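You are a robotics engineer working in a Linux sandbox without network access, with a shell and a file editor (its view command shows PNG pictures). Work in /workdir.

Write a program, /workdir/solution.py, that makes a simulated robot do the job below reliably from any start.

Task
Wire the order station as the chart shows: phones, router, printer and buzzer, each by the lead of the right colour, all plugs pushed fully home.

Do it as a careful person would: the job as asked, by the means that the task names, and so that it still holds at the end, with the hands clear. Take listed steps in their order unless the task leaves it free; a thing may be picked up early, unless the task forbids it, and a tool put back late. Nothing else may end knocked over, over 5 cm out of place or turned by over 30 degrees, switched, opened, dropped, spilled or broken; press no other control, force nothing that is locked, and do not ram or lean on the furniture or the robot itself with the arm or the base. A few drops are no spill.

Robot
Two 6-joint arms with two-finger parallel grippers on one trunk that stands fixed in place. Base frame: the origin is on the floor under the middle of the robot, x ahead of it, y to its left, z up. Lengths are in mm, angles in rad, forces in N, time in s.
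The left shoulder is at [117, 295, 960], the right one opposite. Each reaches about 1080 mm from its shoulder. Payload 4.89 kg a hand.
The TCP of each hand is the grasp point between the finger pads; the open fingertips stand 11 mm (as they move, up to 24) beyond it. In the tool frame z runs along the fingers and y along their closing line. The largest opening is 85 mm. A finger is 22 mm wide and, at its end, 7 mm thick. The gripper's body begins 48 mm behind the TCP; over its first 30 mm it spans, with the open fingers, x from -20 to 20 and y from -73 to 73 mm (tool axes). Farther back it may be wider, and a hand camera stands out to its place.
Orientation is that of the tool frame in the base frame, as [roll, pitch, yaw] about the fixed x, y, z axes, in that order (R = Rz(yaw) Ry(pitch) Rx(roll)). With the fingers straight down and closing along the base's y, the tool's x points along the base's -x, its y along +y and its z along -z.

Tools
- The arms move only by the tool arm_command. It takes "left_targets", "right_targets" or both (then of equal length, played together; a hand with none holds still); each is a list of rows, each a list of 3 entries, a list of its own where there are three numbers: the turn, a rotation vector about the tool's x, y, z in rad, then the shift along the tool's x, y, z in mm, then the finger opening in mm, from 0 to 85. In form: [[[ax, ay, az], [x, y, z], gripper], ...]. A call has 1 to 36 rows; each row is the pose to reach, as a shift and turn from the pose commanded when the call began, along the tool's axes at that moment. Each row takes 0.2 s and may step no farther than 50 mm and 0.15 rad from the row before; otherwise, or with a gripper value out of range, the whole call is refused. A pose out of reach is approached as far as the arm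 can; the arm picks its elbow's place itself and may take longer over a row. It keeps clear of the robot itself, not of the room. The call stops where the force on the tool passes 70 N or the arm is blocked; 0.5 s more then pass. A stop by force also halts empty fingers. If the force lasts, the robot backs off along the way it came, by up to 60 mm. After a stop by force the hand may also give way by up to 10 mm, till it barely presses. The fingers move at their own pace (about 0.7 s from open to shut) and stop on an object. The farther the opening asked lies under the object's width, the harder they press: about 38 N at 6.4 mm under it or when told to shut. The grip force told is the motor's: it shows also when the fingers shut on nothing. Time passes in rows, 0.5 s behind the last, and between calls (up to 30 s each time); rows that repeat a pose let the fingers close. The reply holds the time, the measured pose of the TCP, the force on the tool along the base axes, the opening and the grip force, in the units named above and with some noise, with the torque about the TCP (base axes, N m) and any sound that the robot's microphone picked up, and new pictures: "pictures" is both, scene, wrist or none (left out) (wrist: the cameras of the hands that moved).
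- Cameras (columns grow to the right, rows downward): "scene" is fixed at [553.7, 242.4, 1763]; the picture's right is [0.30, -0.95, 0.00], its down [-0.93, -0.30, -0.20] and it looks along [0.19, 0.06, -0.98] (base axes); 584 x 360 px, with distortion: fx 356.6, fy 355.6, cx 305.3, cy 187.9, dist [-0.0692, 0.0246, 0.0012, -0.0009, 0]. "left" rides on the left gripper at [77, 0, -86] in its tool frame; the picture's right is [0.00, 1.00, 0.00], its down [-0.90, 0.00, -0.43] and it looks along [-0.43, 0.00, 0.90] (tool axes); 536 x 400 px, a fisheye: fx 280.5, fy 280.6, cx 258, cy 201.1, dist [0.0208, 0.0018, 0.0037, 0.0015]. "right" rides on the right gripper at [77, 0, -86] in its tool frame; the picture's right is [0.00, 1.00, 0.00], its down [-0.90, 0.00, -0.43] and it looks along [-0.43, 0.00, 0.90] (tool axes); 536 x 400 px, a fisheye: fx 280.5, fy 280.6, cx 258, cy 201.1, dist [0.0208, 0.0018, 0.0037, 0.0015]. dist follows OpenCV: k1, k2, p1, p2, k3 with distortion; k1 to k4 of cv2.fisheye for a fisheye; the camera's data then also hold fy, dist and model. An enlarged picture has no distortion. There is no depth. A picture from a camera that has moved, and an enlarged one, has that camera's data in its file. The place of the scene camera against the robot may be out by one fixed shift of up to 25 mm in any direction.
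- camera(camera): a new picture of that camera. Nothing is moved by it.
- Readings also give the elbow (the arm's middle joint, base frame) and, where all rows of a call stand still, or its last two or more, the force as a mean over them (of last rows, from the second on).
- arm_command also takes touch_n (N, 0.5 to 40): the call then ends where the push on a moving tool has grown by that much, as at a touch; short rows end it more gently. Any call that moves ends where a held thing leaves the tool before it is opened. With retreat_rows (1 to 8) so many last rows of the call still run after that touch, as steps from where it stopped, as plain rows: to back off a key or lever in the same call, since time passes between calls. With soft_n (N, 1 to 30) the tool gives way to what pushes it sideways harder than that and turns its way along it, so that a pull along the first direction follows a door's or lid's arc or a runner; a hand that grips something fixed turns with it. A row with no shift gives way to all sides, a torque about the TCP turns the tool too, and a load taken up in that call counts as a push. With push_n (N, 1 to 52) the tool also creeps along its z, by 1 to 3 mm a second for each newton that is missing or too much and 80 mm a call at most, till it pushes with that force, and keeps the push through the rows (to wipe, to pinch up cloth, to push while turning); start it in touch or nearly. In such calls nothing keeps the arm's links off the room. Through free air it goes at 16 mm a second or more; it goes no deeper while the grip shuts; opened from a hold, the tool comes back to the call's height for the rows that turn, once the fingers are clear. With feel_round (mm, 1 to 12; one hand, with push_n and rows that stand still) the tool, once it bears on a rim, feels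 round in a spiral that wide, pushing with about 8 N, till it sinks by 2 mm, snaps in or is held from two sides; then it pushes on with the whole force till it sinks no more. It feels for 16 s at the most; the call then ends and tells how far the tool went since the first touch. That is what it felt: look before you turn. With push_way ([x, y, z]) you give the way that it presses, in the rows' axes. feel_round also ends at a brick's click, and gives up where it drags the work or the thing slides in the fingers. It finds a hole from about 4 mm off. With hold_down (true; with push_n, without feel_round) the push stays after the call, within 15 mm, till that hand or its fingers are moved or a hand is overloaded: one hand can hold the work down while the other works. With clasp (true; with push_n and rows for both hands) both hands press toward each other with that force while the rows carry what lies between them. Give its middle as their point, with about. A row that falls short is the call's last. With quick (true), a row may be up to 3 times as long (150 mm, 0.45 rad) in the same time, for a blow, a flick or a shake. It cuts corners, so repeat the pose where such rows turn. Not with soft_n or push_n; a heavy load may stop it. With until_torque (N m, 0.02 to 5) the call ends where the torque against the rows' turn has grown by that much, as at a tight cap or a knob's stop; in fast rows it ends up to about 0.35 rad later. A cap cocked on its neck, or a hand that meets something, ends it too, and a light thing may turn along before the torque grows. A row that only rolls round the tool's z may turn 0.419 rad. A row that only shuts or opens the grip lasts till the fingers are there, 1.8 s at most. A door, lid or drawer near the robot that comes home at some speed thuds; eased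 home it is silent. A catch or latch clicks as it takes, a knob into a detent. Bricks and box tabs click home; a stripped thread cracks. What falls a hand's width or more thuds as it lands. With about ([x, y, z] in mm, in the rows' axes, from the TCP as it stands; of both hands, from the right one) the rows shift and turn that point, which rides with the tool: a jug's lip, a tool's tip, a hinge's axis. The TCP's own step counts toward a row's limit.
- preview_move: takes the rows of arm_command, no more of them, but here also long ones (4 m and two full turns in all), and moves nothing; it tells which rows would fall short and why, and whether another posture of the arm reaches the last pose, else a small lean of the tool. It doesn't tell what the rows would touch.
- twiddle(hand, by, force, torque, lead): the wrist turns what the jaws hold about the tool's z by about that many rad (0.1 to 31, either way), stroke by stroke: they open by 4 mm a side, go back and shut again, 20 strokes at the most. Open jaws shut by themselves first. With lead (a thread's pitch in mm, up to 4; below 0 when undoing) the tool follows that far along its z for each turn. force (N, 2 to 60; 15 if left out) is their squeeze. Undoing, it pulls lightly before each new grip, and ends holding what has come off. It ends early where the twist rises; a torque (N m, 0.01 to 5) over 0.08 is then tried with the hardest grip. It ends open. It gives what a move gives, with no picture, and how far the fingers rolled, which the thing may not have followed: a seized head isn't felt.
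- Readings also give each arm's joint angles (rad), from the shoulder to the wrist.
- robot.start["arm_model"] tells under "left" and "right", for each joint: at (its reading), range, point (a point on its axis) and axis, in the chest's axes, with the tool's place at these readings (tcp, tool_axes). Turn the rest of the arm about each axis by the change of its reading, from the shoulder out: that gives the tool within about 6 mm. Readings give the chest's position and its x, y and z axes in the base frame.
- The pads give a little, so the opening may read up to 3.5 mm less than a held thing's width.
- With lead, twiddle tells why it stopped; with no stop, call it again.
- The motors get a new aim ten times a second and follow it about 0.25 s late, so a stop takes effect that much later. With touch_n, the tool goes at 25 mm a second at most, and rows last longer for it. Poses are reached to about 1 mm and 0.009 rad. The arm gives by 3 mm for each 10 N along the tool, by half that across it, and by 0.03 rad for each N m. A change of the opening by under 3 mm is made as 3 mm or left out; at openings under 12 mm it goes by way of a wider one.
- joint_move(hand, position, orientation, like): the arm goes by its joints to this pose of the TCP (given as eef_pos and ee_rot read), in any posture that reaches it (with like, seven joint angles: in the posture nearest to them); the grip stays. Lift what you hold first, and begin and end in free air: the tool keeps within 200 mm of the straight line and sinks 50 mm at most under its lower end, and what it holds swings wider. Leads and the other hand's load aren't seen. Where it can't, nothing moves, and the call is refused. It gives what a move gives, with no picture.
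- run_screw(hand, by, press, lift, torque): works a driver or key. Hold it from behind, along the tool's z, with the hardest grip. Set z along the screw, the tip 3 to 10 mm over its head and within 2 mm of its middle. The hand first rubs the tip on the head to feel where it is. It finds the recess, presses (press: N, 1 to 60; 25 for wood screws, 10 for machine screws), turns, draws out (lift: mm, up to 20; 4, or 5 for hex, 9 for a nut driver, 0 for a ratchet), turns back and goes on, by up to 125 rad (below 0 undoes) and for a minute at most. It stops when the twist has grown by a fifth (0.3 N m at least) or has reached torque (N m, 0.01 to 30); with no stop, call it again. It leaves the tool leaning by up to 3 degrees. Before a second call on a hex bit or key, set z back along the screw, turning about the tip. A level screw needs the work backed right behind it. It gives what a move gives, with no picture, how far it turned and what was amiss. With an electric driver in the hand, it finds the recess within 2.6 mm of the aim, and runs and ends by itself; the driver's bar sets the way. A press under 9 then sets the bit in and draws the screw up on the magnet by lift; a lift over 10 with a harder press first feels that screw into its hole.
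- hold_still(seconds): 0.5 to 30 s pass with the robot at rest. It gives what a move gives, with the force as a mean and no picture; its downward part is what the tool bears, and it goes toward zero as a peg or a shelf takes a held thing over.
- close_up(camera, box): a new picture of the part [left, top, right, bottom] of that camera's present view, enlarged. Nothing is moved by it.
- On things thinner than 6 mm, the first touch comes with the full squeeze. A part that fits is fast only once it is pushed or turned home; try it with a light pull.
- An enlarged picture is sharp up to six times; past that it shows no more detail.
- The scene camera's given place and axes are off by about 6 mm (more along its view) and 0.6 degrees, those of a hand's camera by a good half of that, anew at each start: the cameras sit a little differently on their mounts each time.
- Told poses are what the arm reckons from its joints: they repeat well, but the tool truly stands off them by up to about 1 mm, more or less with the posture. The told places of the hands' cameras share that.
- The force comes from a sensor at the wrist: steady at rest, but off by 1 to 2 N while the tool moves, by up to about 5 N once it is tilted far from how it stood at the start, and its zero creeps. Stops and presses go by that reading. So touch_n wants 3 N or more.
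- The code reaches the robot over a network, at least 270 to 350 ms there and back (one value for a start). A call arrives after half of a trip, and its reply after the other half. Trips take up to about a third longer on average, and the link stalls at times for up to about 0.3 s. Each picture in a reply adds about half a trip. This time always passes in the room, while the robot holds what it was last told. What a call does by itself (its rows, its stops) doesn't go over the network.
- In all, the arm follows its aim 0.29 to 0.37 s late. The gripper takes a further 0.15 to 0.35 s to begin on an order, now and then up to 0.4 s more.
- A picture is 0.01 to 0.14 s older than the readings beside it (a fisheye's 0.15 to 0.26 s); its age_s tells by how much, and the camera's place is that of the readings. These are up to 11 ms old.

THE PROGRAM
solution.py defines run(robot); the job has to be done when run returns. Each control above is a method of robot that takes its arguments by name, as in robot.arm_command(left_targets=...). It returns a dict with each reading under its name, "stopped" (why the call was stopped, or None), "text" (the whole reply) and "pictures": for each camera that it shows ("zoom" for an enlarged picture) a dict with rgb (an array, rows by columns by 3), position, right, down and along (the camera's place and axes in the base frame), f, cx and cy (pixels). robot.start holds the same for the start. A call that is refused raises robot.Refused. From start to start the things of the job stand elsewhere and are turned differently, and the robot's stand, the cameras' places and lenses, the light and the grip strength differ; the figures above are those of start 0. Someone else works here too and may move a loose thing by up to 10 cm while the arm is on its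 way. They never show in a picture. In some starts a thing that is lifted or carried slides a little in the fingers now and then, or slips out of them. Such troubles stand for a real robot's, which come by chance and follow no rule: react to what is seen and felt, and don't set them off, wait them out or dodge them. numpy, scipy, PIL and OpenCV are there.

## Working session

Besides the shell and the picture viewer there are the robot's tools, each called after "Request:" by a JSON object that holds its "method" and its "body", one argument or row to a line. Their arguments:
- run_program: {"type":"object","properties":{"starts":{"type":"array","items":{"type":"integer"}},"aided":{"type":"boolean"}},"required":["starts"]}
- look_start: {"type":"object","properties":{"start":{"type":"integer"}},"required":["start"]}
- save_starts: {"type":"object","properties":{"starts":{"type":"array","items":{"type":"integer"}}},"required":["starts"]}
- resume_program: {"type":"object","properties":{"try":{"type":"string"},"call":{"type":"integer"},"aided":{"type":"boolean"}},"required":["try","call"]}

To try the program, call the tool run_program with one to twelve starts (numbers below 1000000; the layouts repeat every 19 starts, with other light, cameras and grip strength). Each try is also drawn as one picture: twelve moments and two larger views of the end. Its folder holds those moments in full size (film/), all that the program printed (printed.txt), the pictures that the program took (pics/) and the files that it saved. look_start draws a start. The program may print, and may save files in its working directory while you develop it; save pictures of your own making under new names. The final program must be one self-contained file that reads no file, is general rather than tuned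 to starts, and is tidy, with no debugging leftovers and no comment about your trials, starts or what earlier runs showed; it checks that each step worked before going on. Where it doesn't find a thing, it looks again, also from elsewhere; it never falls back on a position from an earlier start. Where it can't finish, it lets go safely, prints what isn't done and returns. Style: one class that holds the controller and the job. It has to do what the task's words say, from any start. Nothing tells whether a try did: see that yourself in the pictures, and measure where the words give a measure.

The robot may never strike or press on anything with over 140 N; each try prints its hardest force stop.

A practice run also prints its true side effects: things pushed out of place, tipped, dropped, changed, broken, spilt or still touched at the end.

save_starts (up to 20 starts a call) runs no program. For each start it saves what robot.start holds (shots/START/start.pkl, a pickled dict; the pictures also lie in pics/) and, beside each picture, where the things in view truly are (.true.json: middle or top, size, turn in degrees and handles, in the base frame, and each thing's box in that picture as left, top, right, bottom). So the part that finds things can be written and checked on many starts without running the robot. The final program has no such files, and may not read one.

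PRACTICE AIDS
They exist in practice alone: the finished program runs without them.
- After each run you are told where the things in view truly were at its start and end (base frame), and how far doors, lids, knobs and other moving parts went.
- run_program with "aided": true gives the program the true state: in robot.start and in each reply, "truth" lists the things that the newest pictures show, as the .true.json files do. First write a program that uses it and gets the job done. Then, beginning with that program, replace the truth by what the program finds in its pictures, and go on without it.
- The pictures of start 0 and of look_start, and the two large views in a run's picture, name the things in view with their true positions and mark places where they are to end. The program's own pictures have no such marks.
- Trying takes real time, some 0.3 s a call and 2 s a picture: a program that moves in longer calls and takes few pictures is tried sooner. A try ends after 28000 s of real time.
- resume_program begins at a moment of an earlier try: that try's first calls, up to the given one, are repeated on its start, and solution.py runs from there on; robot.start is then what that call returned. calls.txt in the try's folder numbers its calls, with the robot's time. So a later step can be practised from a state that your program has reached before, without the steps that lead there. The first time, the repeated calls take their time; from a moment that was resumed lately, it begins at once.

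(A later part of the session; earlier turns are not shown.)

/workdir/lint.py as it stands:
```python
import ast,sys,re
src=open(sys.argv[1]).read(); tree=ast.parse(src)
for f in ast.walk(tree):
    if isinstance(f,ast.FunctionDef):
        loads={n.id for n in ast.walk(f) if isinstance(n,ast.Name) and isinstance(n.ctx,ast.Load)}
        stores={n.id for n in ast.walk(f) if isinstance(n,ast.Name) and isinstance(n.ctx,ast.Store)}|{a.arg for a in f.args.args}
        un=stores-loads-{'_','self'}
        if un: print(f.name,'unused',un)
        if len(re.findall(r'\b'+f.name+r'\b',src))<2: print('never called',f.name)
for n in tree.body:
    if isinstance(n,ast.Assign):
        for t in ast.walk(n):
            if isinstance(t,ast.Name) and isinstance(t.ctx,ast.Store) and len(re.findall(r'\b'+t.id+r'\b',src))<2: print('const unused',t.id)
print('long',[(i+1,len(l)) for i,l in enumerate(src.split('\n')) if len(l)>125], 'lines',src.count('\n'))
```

Request:
{"method": "run_program", "body": {
  "starts": [77,78,81,82,83,86,87,95,98,112,113,126]
}}

```text
start 77: the program ran to its end; ended at 706 s after 311 calls; force stops 0; side effects: none; picture: runs/028_start77/film.png
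truly, at the start (base frame, mm): green lead middle [738.0, 417.0, 742.0]; green plug middle [797.0, 524.0, 745.0], turned 9.0 degrees; green plug middle [754.0, 515.0, 744.0], turned 9.0 degrees; yellow lead middle [653.0, 492.0, 742.0]; yellow plug middle [716.0, 605.0, 745.0], turned -19.0 degrees; yellow plug middle [674.0, 618.0, 744.0], turned -19.0 degrees; pink lead middle [790.0, 219.0, 742.0]; pink plug middle [788.0, 351.0, 745.0], turned 33.0 degrees; pink plug middle [752.0, 326.0, 745.0], turned 33.0 degrees; black lead middle [713.0, 182.0, 742.0]; black plug middle [702.0, 311.0, 746.0], turned 15.0 degrees; black plug middle [659.0, 300.0, 746.0], turned 15.0 degrees; blue lead middle [775.0, -107.0, 742.0]; blue plug middle [763.0, 25.0, 746.0], turned 23.0 degrees; blue plug middle [722.0, 8.0, 746.0], turned 23.0 degrees; white lead middle [656.0, -86.0, 742.0]
truly, at the end (base frame, mm): green lead middle [716.0, 425.0, 768.0]; green plug middle [800.0, 265.0, 780.0], turned -90.0 degrees; green plug middle [799.0, 575.0, 780.0], turned -90.0 degrees; yellow lead middle [693.0, 349.0, 760.0]; yellow plug middle [800.0, 225.0, 780.0], turned -90.0 degrees; yellow plug middle [799.0, 482.0, 780.0], turned -86.0 degrees; pink lead middle [680.0, 370.0, 756.0]; pink plug middle [800.0, 305.0, 780.0], turned -90.0 degrees; pink plug middle [799.0, 391.0, 780.0], turned -90.0 degrees; black lead middle [676.0, 146.0, 757.0]; black plug middle [801.0, 122.0, 779.0], turned -90.0 degrees; black plug middle [801.0, 185.0, 780.0], turned -90.0 degrees; blue lead middle [676.0, 45.0, 757.0]; blue plug middle [802.0, 2.0, 780.0], turned -90.0 degrees; blue plug middle [802.0, 74.0, 780.0], turned -90.0 degrees; white lead middle [676.0, -86.0, 759.0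]
All twelve plugs are home.

start 78: the program ran to its end; ended at 617 s after 282 calls; force stops 0; side effects: none; picture: runs/028_start78/film.png
truly, at the start (base frame, mm): green lead middle [811.0, 581.0, 742.0]; green plug middle [849.0, 704.0, 745.0], turned 27.0 degrees; green plug middle [810.0, 683.0, 744.0], turned 27.0 degrees; yellow lead middle [688.0, 614.0, 742.0]; yellow plug middle [755.0, 725.0, 745.0], turned -21.0 degrees; yellow plug middle [714.0, 739.0, 744.0], turned -21.0 degrees; pink lead middle [721.0, 260.0, 742.0]; pink plug middle [760.0, 380.0, 745.0], turned -14.0 degrees; pink plug middle [717.0, 390.0, 744.0], turned -14.0 degrees; black lead middle [674.0, 156.0, 743.0]; black plug middle [682.0, 251.0, 746.0], turned -18.0 degrees; black plug middle [641.0, 264.0, 746.0], turned -18.0 degrees; blue lead middle [686.0, -58.0, 742.0]; blue plug middle [773.0, 38.0, 746.0], turned -33.0 degrees; blue plug middle [738.0, 63.0, 746.0], turned -31.0 degrees; white lead middle [647.0, -64.0, 743.0]
truly, at the end (base frame, mm): green lead middle [709.0, 478.0, 762.0]; green plug middle [800.0, 315.0, 779.0], turned -90.0 degrees; green plug middle [799.0, 625.0, 780.0], turned -90.0 degrees; yellow lead middle [693.0, 405.0, 758.0]; yellow plug middle [800.0, 275.0, 779.0], turned -90.0 degrees; yellow plug middle [799.0, 533.0, 780.0], turned -90.0 degrees; pink lead middle [678.0, 390.0, 755.0]; pink plug middle [800.0, 355.0, 780.0], turned -90.0 degrees; pink plug middle [799.0, 441.0, 780.0], turned -90.0 degrees; black lead middle [711.0, 156.0, 759.0]; black plug middle [801.0, 172.0, 780.0], turned -90.0 degrees; black plug middle [801.0, 235.0, 780.0], turned -90.0 degrees; blue lead middle [676.0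, 85.0, 758.0]; blue plug middle [802.0, 52.0, 780.0], turned -90.0 degrees; blue plug middle [802.0, 124.0, 780.0], turned -90.0 degrees; white lead middle [676.0, -36.0, 759.0]
All twelve plugs are home.

start 81: the program ran to its end; ended at 690 s after 309 calls; force stops 0; side effects: none; picture: runs/028_start81/film.png
truly, at the start (base frame, mm): green lead middle [860.0, 583.0, 742.0]; green plug middle [870.0, 711.0, 745.0], turned 5.0 degrees; green plug middle [827.0, 706.0, 744.0], turned 5.0 degrees; yellow lead middle [670.0, 566.0, 742.0]; yellow plug middle [761.0, 658.0, 745.0], turned -35.0 degrees; yellow plug middle [724.0, 682.0, 744.0], turned -35.0 degrees; pink lead middle [787.0, 152.0, 750.0]; pink plug middle [806.0, 265.0, 745.0], turned 32.0 degrees; pink plug middle [769.0, 240.0, 744.0], turned 32.0 degrees; black lead middle [800.0, 361.0, 742.0]; black plug middle [838.0, 486.0, 746.0], turned 16.0 degrees; black plug middle [796.0, 476.0, 746.0], turned 14.0 degrees; blue lead middle [769.0, -62.0, 742.0]; blue plug middle [808.0, 58.0, 746.0], turned -18.0 degrees; blue plug middle [766.0, 71.0, 746.0], turned -18.0 degrees; white lead middle [661.0, -120.0, 742.0]
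truly, at the end (base frame, mm): green lead middle [756.0, 466.0, 759.0]; green plug middle [850.0, 315.0, 780.0], turned -90.0 degrees; green plug middle [849.0, 625.0, 780.0], turned -90.0 degrees; yellow lead middle [743.0, 404.0, 757.0]; yellow plug middle [850.0, 275.0, 780.0], turned -90.0 degrees; yellow plug middle [849.0, 533.0, 780.0], turned -90.0 degrees; pink lead middle [779.0, 361.0, 759.0]; pink plug middle [850.0, 355.0, 779.0], turned -89.0 degrees; pink plug middle [849.0, 441.0, 780.0], turned -90.0 degrees; black lead middle [789.0, 277.0, 760.0]; black plug middle [851.0, 172.0, 780.0], turned -90.0 degrees; black plug middle [851.0, 235.0, 780.0], turned 58.0 degrees; blue lead middle [726.0, 78.0, 757.0]; blue plug middle [852.0, 52.0, 780.0], turned -90.0 degrees; blue plug middle [852.0, 124.0, 779.0], turned -90.0 degrees; white lead middle [726.0, -43.0, 759.0]
All twelve plugs are home.

start 82: the program ran to its end; ended at 800 s after 361 calls; force stops 0; side effects: none; picture: runs/028_start82/film.png
truly, at the start (base frame, mm): green lead middle [860.0, 466.0, 742.0]; green plug middle [852.0, 597.0, 745.0], turned 22.0 degrees; green plug middle [812.0, 579.0, 744.0], turned 22.0 degrees; yellow lead middle [724.0, 371.0, 742.0]; yellow plug middle [721.0, 472.0, 745.0], turned -11.0 degrees; yellow plug middle [678.0, 479.0, 744.0], turned -11.0 degrees; pink lead middle [811.0, 199.0, 742.0]; pink plug middle [819.0, 329.0, 745.0], turned 13.0 degrees; pink plug middle [776.0, 318.0, 744.0], turned 13.0 degrees; black lead middle [623.0, 189.0, 730.0]; black plug middle [718.0, 273.0, 746.0], turned -39.0 degrees; black plug middle [684.0, 301.0, 746.0], turned -39.0 degrees; blue lead middle [772.0, -161.0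, 742.0]; blue plug middle [813.0, -37.0, 746.0], turned -8.0 degrees; blue plug middle [769.0, -31.0, 746.0], turned -8.0 degrees; white lead middle [710.0, -90.0, 742.0]
truly, at the end (base frame, mm): green lead middle [753.0, 413.0, 776.0]; green plug middle [850.0, 265.0, 780.0], turned -90.0 degrees; green plug middle [849.0, 575.0, 780.0], turned -90.0 degrees; yellow lead middle [760.0, 337.0, 761.0]; yellow plug middle [850.0, 225.0, 780.0], turned -91.0 degrees; yellow plug middle [849.0, 483.0, 780.0], turned -90.0 degrees; pink lead middle [750.0, 351.0, 769.0]; pink plug middle [850.0, 305.0, 780.0], turned -90.0 degrees; pink plug middle [849.0, 391.0, 780.0], turned -90.0 degrees; black lead middle [726.0, 147.0, 758.0]; black plug middle [851.0, 122.0, 780.0], turned -90.0 degrees; black plug middle [851.0, 185.0, 780.0], turned -90.0 degrees; blue lead middle [726.0, 42.0, 759.0]; blue plug middle [853.0, 2.0, 780.0], turned -90.0 degrees; blue plug middle [852.0, 74.0, 780.0], turned -90.0 degrees; white lead middle [726.0, -87.0, 759.0]
All twelve plugs are home.

start 83: the program ran to its end; ended at 644 s after 295 calls; force stops 0; side effects: none; picture: runs/028_start83/film.png
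truly, at the start (base frame, mm): green lead middle [834.0, 603.0, 742.0]; green plug middle [930.0, 692.0, 745.0], turned -31.0 degrees; green plug middle [891.0, 713.0, 744.0], turned -31.0 degrees; yellow lead middle [699.0, 433.0, 742.0]; yellow plug middle [718.0, 561.0, 745.0], turned 1.0 degrees; yellow plug middle [674.0, 559.0, 744.0], turned 1.0 degrees; pink lead middle [778.0, 172.0, 742.0]; pink plug middle [809.0, 297.0, 745.0], turned -4.0 degrees; pink plug middle [765.0, 299.0, 744.0], turned -4.0 degrees; black lead middle [729.0, 237.0, 742.0]; black plug middle [747.0, 367.0, 746.0], turned 18.0 degrees; black plug middle [702.0, 357.0, 746.0], turned 15.0 degrees; blue lead middle [773.0, -111.0, 742.0]; blue plug middle [807.0, 16.0, 746.0], turned -5.0 degrees; blue plug middle [763.0, 20.0, 746.0], turned -5.0 degrees; white lead middle [701.0, -92.0, 742.0]
truly, at the end (base frame, mm): green lead middle [755.0, 472.0, 763.0]; green plug middle [850.0, 315.0, 780.0], turned -90.0 degrees; green plug middle [849.0, 625.0, 780.0], turned -90.0 degrees; yellow lead middle [743.0, 403.0, 759.0]; yellow plug middle [850.0, 275.0, 780.0], turned -90.0 degrees; yellow plug middle [849.0, 533.0, 780.0], turned -90.0 degrees; pink lead middle [727.0, 396.0, 755.0]; pink plug middle [850.0, 355.0, 780.0], turned -90.0 degrees; pink plug middle [849.0, 441.0, 780.0], turned -90.0 degrees; black lead middle [733.0, 238.0, 758.0]; black plug middle [851.0, 172.0, 780.0], turned -90.0 degrees; black plug middle [851.0, 235.0, 780.0], turned -90.0 degrees; blue lead middle [726.0, 94.0, 758.0]; blue plug middle [852.0, 52.0, 780.0], turned -90.0 degrees; blue plug middle [852.0, 124.0, 780.0], turned -90.0 degrees; white lead middle [727.0, -38.0, 757.0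]
All twelve plugs are home.

start 86: the program ran to its end; ended at 620 s after 283 calls; force stops 0; side effects: none; picture: runs/028_start86/film.png
truly, at the start (base frame, mm): green lead middle [704.0, 513.0, 742.0]; green plug middle [771.0, 623.0, 745.0], turned -22.0 degrees; green plug middle [730.0, 638.0, 744.0], turned -22.0 degrees; yellow lead middle [626.0, 474.0, 742.0]; yellow plug middle [673.0, 594.0, 745.0], turned -12.0 degrees; yellow plug middle [630.0, 602.0, 744.0], turned -12.0 degrees; pink lead middle [717.0, 252.0, 743.0]; pink plug middle [758.0, 370.0, 745.0], turned -14.0 degrees; pink plug middle [715.0, 379.0, 744.0], turned -14.0 degrees; black lead middle [716.0, 150.0, 742.0]; black plug middle [692.0, 277.0, 746.0], turned 21.0 degrees; black plug middle [651.0, 261.0, 746.0], turned 21.0 degrees; blue lead middle [621.0, -35.0, 742.0]; blue plug middle [676.0, 84.0, 746.0], turned -15.0 degrees; blue plug middle [633.0, 95.0, 746.0], turned -15.0 degrees; white lead middle [698.0, -141.0, 742.0]
truly, at the end (base frame, mm): green lead middle [705.0, 469.0, 761.0]; green plug middle [800.0, 315.0, 780.0], turned -90.0 degrees; green plug middle [799.0, 625.0, 780.0], turned -90.0 degrees; yellow lead middle [693.0, 404.0, 758.0]; yellow plug middle [800.0, 275.0, 780.0], turned -90.0 degrees; yellow plug middle [799.0, 533.0, 780.0], turned -90.0 degrees; pink lead middle [729.0, 322.0, 763.0]; pink plug middle [800.0, 355.0, 780.0], turned -90.0 degrees; pink plug middle [799.0, 441.0, 780.0], turned -90.0 degrees; black lead middle [689.0, 238.0, 757.0]; black plug middle [801.0, 172.0, 780.0], turned -90.0 degrees; black plug middle [801.0, 235.0, 780.0], turned -90.0 degrees; blue lead middle [676.0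, 91.0, 758.0]; blue plug middle [802.0, 52.0, 780.0], turned -90.0 degrees; blue plug middle [802.0, 124.0, 780.0], turned -90.0 degrees; white lead middle [676.0, -41.0, 759.0]
All twelve plugs are home.

start 87: the program ran to its end; ended at 605 s after 274 calls; force stops 0; side effects: none; picture: runs/028_start87/film.png
truly, at the start (base frame, mm): green lead middle [842.0, -156.0, 742.0]; green plug middle [970.0, -154.0, 745.0], turned -79.0 degrees; green plug middle [961.0, -111.0, 744.0], turned -79.0 degrees; yellow lead middle [730.0, -185.0, 743.0]; yellow plug middle [830.0, -111.0, 745.0], turned -43.0 degrees; yellow plug middle [797.0, -82.0, 744.0], turned -43.0 degrees; pink lead middle [592.0, -445.0, 742.0]; pink plug middle [697.0, -370.0, 745.0], turned -45.0 degrees; pink plug middle [665.0, -340.0, 744.0], turned -45.0 degrees; black lead middle [553.0, -333.0, 742.0]; black plug middle [672.0, -283.0, 746.0], turned -57.0 degrees; black plug middle [649.0, -246.0, 746.0], turned -57.0 degrees; blue lead middle [427.0, -672.0, 742.0]; blue plug middle [499.0, -559.0, 746.0], turned -12.0 degrees; blue plug middle [456.0, -551.0, 746.0], turned -12.0 degrees; white lead middle [309.0, -584.0, 742.0]
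truly, at the end (base frame, mm): green lead middle [759.0, -238.0, 762.0]; green plug middle [718.0, -414.0, 780.0], turned -135.0 degrees; green plug middle [937.0, -193.0, 780.0], turned -135.0 degrees; yellow lead middle [703.0, -275.0, 760.0]; yellow plug middle [690.0, -442.0, 780.0], turned -135.0 degrees; yellow plug middle [872.0, -259.0, 780.0], turned -135.0 degrees; pink lead middle [689.0, -269.0, 755.0]; pink plug middle [747.0, -385.0, 780.0], turned -135.0 degrees; pink plug middle [807.0, -324.0, 780.0], turned -135.0 degrees; black lead middle [551.0, -404.0, 758.0]; black plug middle [617.0, -515.0, 780.0], turned -135.0 degrees; black plug middle [662.0, -470.0, 780.0], turned -135.0 degrees; blue lead middle [482.0, -476.0, 758.0]; blue plug middle [534.0, -601.0, 780.0], turned -135.0 degrees; blue plug middle [585.0, -550.0, 780.0], turned -135.0 degrees; white lead middle [381.0, -575.0, 760.0]
All twelve plugs are home.

start 95: the program ran to its end; ended at 684 s after 295 calls; force stops 0; side effects: none; picture: runs/028_start95/film.png
truly, at the start (base frame, mm): green lead middle [765.0, 518.0, 742.0]; green plug middle [795.0, 638.0, 745.0], turned 24.0 degrees; green plug middle [755.0, 619.0, 744.0], turned 24.0 degrees; yellow lead middle [639.0, 493.0, 742.0]; yellow plug middle [691.0, 611.0, 745.0], turned -14.0 degrees; yellow plug middle [648.0, 621.0, 744.0], turned -14.0 degrees; pink lead middle [762.0, 224.0, 743.0]; pink plug middle [739.0, 352.0, 745.0], turned 18.0 degrees; pink plug middle [701.0, 335.0, 745.0], turned 20.0 degrees; black lead middle [739.0, 303.0, 743.0]; black plug middle [767.0, 428.0, 746.0], turned 1.0 degrees; black plug middle [723.0, 431.0, 746.0], turned -4.0 degrees;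 blue lead middle [725.0, -25.0, 742.0]; blue plug middle [774.0, 96.0, 746.0], turned -12.0 degrees; blue plug middle [731.0, 105.0, 746.0], turned -12.0 degrees; white lead middle [639.0, -2.0, 742.0]
truly, at the end (base frame, mm): green lead middle [706.0, 522.0, 758.0]; green plug middle [800.0, 365.0, 780.0], turned -90.0 degrees; green plug middle [799.0, 675.0, 780.0], turned -90.0 degrees; yellow lead middle [693.0, 454.0, 758.0]; yellow plug middle [800.0, 325.0, 780.0], turned -90.0 degrees; yellow plug middle [799.0, 583.0, 780.0], turned -90.0 degrees; pink lead middle [719.0, 377.0, 759.0]; pink plug middle [800.0, 405.0, 780.0], turned -90.0 degrees; pink plug middle [799.0, 491.0, 780.0], turned -89.0 degrees; black lead middle [714.0, 280.0, 757.0]; black plug middle [801.0, 222.0, 780.0], turned -90.0 degrees; black plug middle [801.0, 285.0, 780.0], turned -90.0 degrees; blue lead middle [676.0, 142.0, 758.0]; blue plug middle [803.0, 102.0, 780.0], turned -90.0 degrees; blue plug middle [802.0, 174.0, 780.0], turned -90.0 degrees; white lead middle [676.0, 14.0, 759.0]
All twelve plugs are home.

start 98: the program ran to its end; ended at 731 s after 323 calls; force stops 0; side effects: none; picture: runs/028_start98/film.png
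truly, at the start (base frame, mm): green lead middle [708.0, 676.0, 745.0]; green plug middle [775.0, 783.0, 745.0], turned -21.0 degrees; green plug middle [734.0, 798.0, 744.0], turned -21.0 degrees; yellow lead middle [686.0, 579.0, 742.0]; yellow plug middle [688.0, 709.0, 745.0], turned 9.0 degrees; yellow plug middle [645.0, 700.0, 744.0], turned 9.0 degrees; pink lead middle [727.0, 235.0, 742.0]; pink plug middle [767.0, 358.0, 745.0], turned -8.0 degrees; pink plug middle [723.0, 363.0, 744.0], turned -8.0 degrees; black lead middle [612.0, 293.0, 742.0]; black plug middle [669.0, 408.0, 746.0], turned -16.0 degrees; black plug middle [627.0, 421.0, 746.0], turned -16.0 degrees; blue lead middle [716.0, 53.0, 743.0]; blue plug middle [760.0, 175.0, 746.0], turned -10.0 degrees; blue plug middle [717.0, 182.0, 746.0], turned -10.0 degrees; white lead middle [744.0, -39.0, 742.0]
truly, at the end (base frame, mm): green lead middle [705.0, 570.0, 759.0]; green plug middle [800.0, 415.0, 780.0], turned -90.0 degrees; green plug middle [799.0, 725.0, 780.0], turned -90.0 degrees; yellow lead middle [692.0, 508.0, 785.0]; yellow plug middle [800.0, 375.0, 779.0], turned -90.0 degrees; yellow plug middle [799.0, 633.0, 780.0], turned -90.0 degrees; pink lead middle [686.0, 504.0, 768.0]; pink plug middle [800.0, 455.0, 780.0], turned -90.0 degrees; pink plug middle [799.0, 541.0, 780.0], turned -90.0 degrees; black lead middle [676.0, 309.0, 758.0]; black plug middle [801.0, 272.0, 780.0], turned -90.0 degrees; black plug middle [801.0, 335.0, 780.0], turned -90.0 degrees; blue lead middle [680.0, 173.0, 758.0]; blue plug middle [802.0, 152.0, 780.0], turned -90.0 degrees; blue plug middle [802.0, 224.0, 780.0], turned -90.0 degrees; white lead middle [678.0, 76.0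, 758.0]
All twelve plugs are home.

start 112: the program ran to its end; ended at 687 s after 305 calls; force stops 0; side effects: none; picture: runs/028_start112/film.png
truly, at the start (base frame, mm): green lead middle [716.0, 487.0, 743.0]; green plug middle [768.0, 605.0, 745.0], turned -14.0 degrees; green plug middle [724.0, 614.0, 744.0], turned -14.0 degrees; yellow lead middle [754.0, 559.0, 742.0]; yellow plug middle [798.0, 680.0, 745.0], turned -10.0 degrees; yellow plug middle [755.0, 687.0, 744.0], turned -10.0 degrees; pink lead middle [739.0, 160.0, 742.0]; pink plug middle [768.0, 268.0, 745.0], turned -16.0 degrees; pink plug middle [725.0, 279.0, 744.0], turned -16.0 degrees; black lead middle [635.0, 264.0, 742.0]; black plug middle [709.0, 370.0, 746.0], turned -25.0 degrees; black plug middle [669.0, 388.0, 746.0], turned -26.0 degrees; blue lead middle [742.0, -67.0, 742.0]; blue plug middle [750.0, 64.0, 746.0], turned 6.0 degrees; blue plug middle [707.0, 59.0, 746.0], turned 6.0 degrees; white lead middle [643.0, -47.0, 742.0]
truly, at the end (base frame, mm): green lead middle [706.0, 468.0, 761.0]; green plug middle [801.0, 315.0, 780.0], turned -90.0 degrees; green plug middle [799.0, 625.0, 780.0], turned -90.0 degrees; yellow lead middle [693.0, 404.0, 759.0]; yellow plug middle [800.0, 275.0, 780.0], turned -90.0 degrees; yellow plug middle [799.0, 533.0, 780.0], turned -90.0 degrees; pink lead middle [687.0, 382.0, 755.0]; pink plug middle [800.0, 355.0, 780.0], turned -90.0 degrees; pink plug middle [799.0, 441.0, 780.0], turned -90.0 degrees; black lead middle [675.0, 207.0, 758.0]; black plug middle [801.0, 172.0, 780.0], turned -90.0 degrees; black plug middle [801.0, 235.0, 779.0], turned -90.0 degrees; blue lead middle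 [676.0, 95.0, 757.0]; blue plug middle [802.0, 52.0, 780.0], turned -90.0 degrees; blue plug middle [802.0, 124.0, 780.0], turned -90.0 degrees; white lead middle [676.0, -41.0, 759.0]
All twelve plugs are home.

start 113: the program ran to its end; ended at 774 s after 343 calls; force stops 0; side effects: none; picture: runs/028_start113/film.png
truly, at the start (base frame, mm): green lead middle [747.0, 360.0, 742.0]; green plug middle [765.0, 488.0, 745.0], turned 2.0 degrees; green plug middle [721.0, 485.0, 744.0], turned 2.0 degrees; yellow lead middle [697.0, 562.0, 742.0]; yellow plug middle [769.0, 670.0, 745.0], turned -24.0 degrees; yellow plug middle [729.0, 686.0, 744.0], turned -24.0 degrees; pink lead middle [756.0, 82.0, 743.0]; pink plug middle [773.0, 210.0, 745.0], turned 3.0 degrees; pink plug middle [726.0, 207.0, 744.0], turned 4.0 degrees; black lead middle [725.0, 198.0, 743.0]; black plug middle [755.0, 320.0, 747.0], turned 6.0 degrees; black plug middle [710.0, 329.0, 746.0], turned -8.0 degrees; blue lead middle [685.0, -71.0, 743.0]; blue plug middle [753.0, 51.0, 746.0], turned -20.0 degrees; blue plug middle [701.0, 50.0, 746.0], turned -27.0 degrees; white lead middle [611.0, -159.0, 743.0]
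truly, at the end (base frame, mm): green lead middle [706.0, 420.0, 760.0]; green plug middle [800.0, 265.0, 779.0], turned -90.0 degrees; green plug middle [799.0, 575.0, 780.0], turned -90.0 degrees; yellow lead middle [694.0, 353.0, 756.0]; yellow plug middle [800.0, 225.0, 780.0], turned -90.0 degrees; yellow plug middle [799.0, 483.0, 780.0], turned -90.0 degrees; pink lead middle [726.0, 273.0, 760.0]; pink plug middle [800.0, 305.0, 779.0], turned -90.0 degrees; pink plug middle [799.0, 391.0, 780.0], turned -90.0 degrees; black lead middle [690.0, 188.0, 768.0]; black plug middle [801.0, 123.0, 780.0], turned -92.0 degrees; black plug middle [801.0, 185.0, 780.0], turned -90.0 degrees; blue lead middle [677.0, 28.0, 757.0]; blue plug middle [803.0, 2.0, 780.0], turned -90.0 degrees; blue plug middle [802.0, 74.0, 780.0], turned -90.0 degrees; white lead middle [676.0, -86.0, 759.0]
All twelve plugs are home.

start 126: the program ran to its end; ended at 659 s after 289 calls; force stops 0; side effects: none; picture: runs/028_start126/film.png
truly, at the start (base frame, mm): green lead middle [718.0, 582.0, 744.0]; green plug middle [769.0, 700.0, 745.0], turned -7.0 degrees; green plug middle [727.0, 709.0, 745.0], turned -12.0 degrees; yellow lead middle [699.0, 623.0, 744.0]; yellow plug middle [684.0, 748.0, 745.0], turned 18.0 degrees; yellow plug middle [640.0, 739.0, 744.0], turned 11.0 degrees; pink lead middle [731.0, 211.0, 743.0]; pink plug middle [739.0, 320.0, 745.0], turned -3.0 degrees; pink plug middle [695.0, 320.0, 744.0], turned -3.0 degrees; black lead middle [682.0, 316.0, 742.0]; black plug middle [739.0, 432.0, 746.0], turned -16.0 degrees; black plug middle [697.0, 444.0, 746.0], turned -16.0 degrees; blue lead middle [716.0, -17.0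, 744.0]; blue plug middle [770.0, 107.0, 746.0], turned -23.0 degrees; blue plug middle [740.0, 103.0, 746.0], turned -21.0 degrees; white lead middle [674.0, 9.0, 742.0]
truly, at the end (base frame, mm): green lead middle [706.0, 519.0, 759.0]; green plug middle [800.0, 365.0, 780.0], turned -90.0 degrees; green plug middle [799.0, 675.0, 780.0], turned -90.0 degrees; yellow lead middle [722.0, 471.0, 771.0]; yellow plug middle [800.0, 325.0, 780.0], turned -90.0 degrees; yellow plug middle [799.0, 583.0, 780.0], turned 90.0 degrees; pink lead middle [699.0, 413.0, 754.0]; pink plug middle [800.0, 405.0, 780.0], turned -90.0 degrees; pink plug middle [799.0, 491.0, 780.0], turned -90.0 degrees; black lead middle [707.0, 316.0, 759.0]; black plug middle [801.0, 222.0, 780.0], turned -90.0 degrees; black plug middle [801.0, 285.0, 779.0], turned -90.0 degrees; blue lead middle [676.0, 140.0, 758.0]; blue plug middle [802.0, 102.0, 780.0], turned -90.0 degrees; blue plug middle [802.0, 174.0, 780.0], turned -90.0 degrees; white lead middle [676.0, 14.0, 758.0]
All twelve plugs are home.
```

```bash
cd /workdir && cat fin.sh mk.sh && ls && wc -l src/* final.py && python3 lint.py final.py
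```

```text
sh mk.sh
{ grep -v '#D$' lib.py; printf '\n\ndef run(robot):\n    Wiring(robot).run()\n'; } > final.py
cp final.py solution.py
cat src/a_head.py src/b_holes.py src/c_plugs.py src/d_*.py src/e_class.py src/f_*.py > lib.py
cat lib.py dev.py > solution.py
__pycache__
base.py
ct.py
dev.py
e1.py
e10.py
e2.py
e3.py
e4.py
e5.py
e6.py
e7.py
e8.py
e9.py
ed.py
fin.sh
final.py
lay.py
lg.sh
lg2.py
lib.py
lint.py
log.txt
mk.sh
mont.py
ov.py
ovs.py
p1.py
p2.py
p3.py
pics
res.py
runs
shots
show.py
solution.py
src
src_v1
src_v2
src_v3
src_v4
src_v5
start0
t.py
t2.py
t3.py
t_g.py
t_gh.py
t_k.py
t_sv.py
t_un.py
t_w.py
v
viz.py
   161 src/a_head.py
    53 src/b_holes.py
   239 src/c_plugs.py
   100 src/d_maps.py
   331 src/e_class.py
   677 src/f_job.py
  1530 final.py
  3091 total
never called __init__
push_aside unused {'views'}
slide_aside unused {'views'}
long [(1284, 127), (1434, 126)] lines 1530
```

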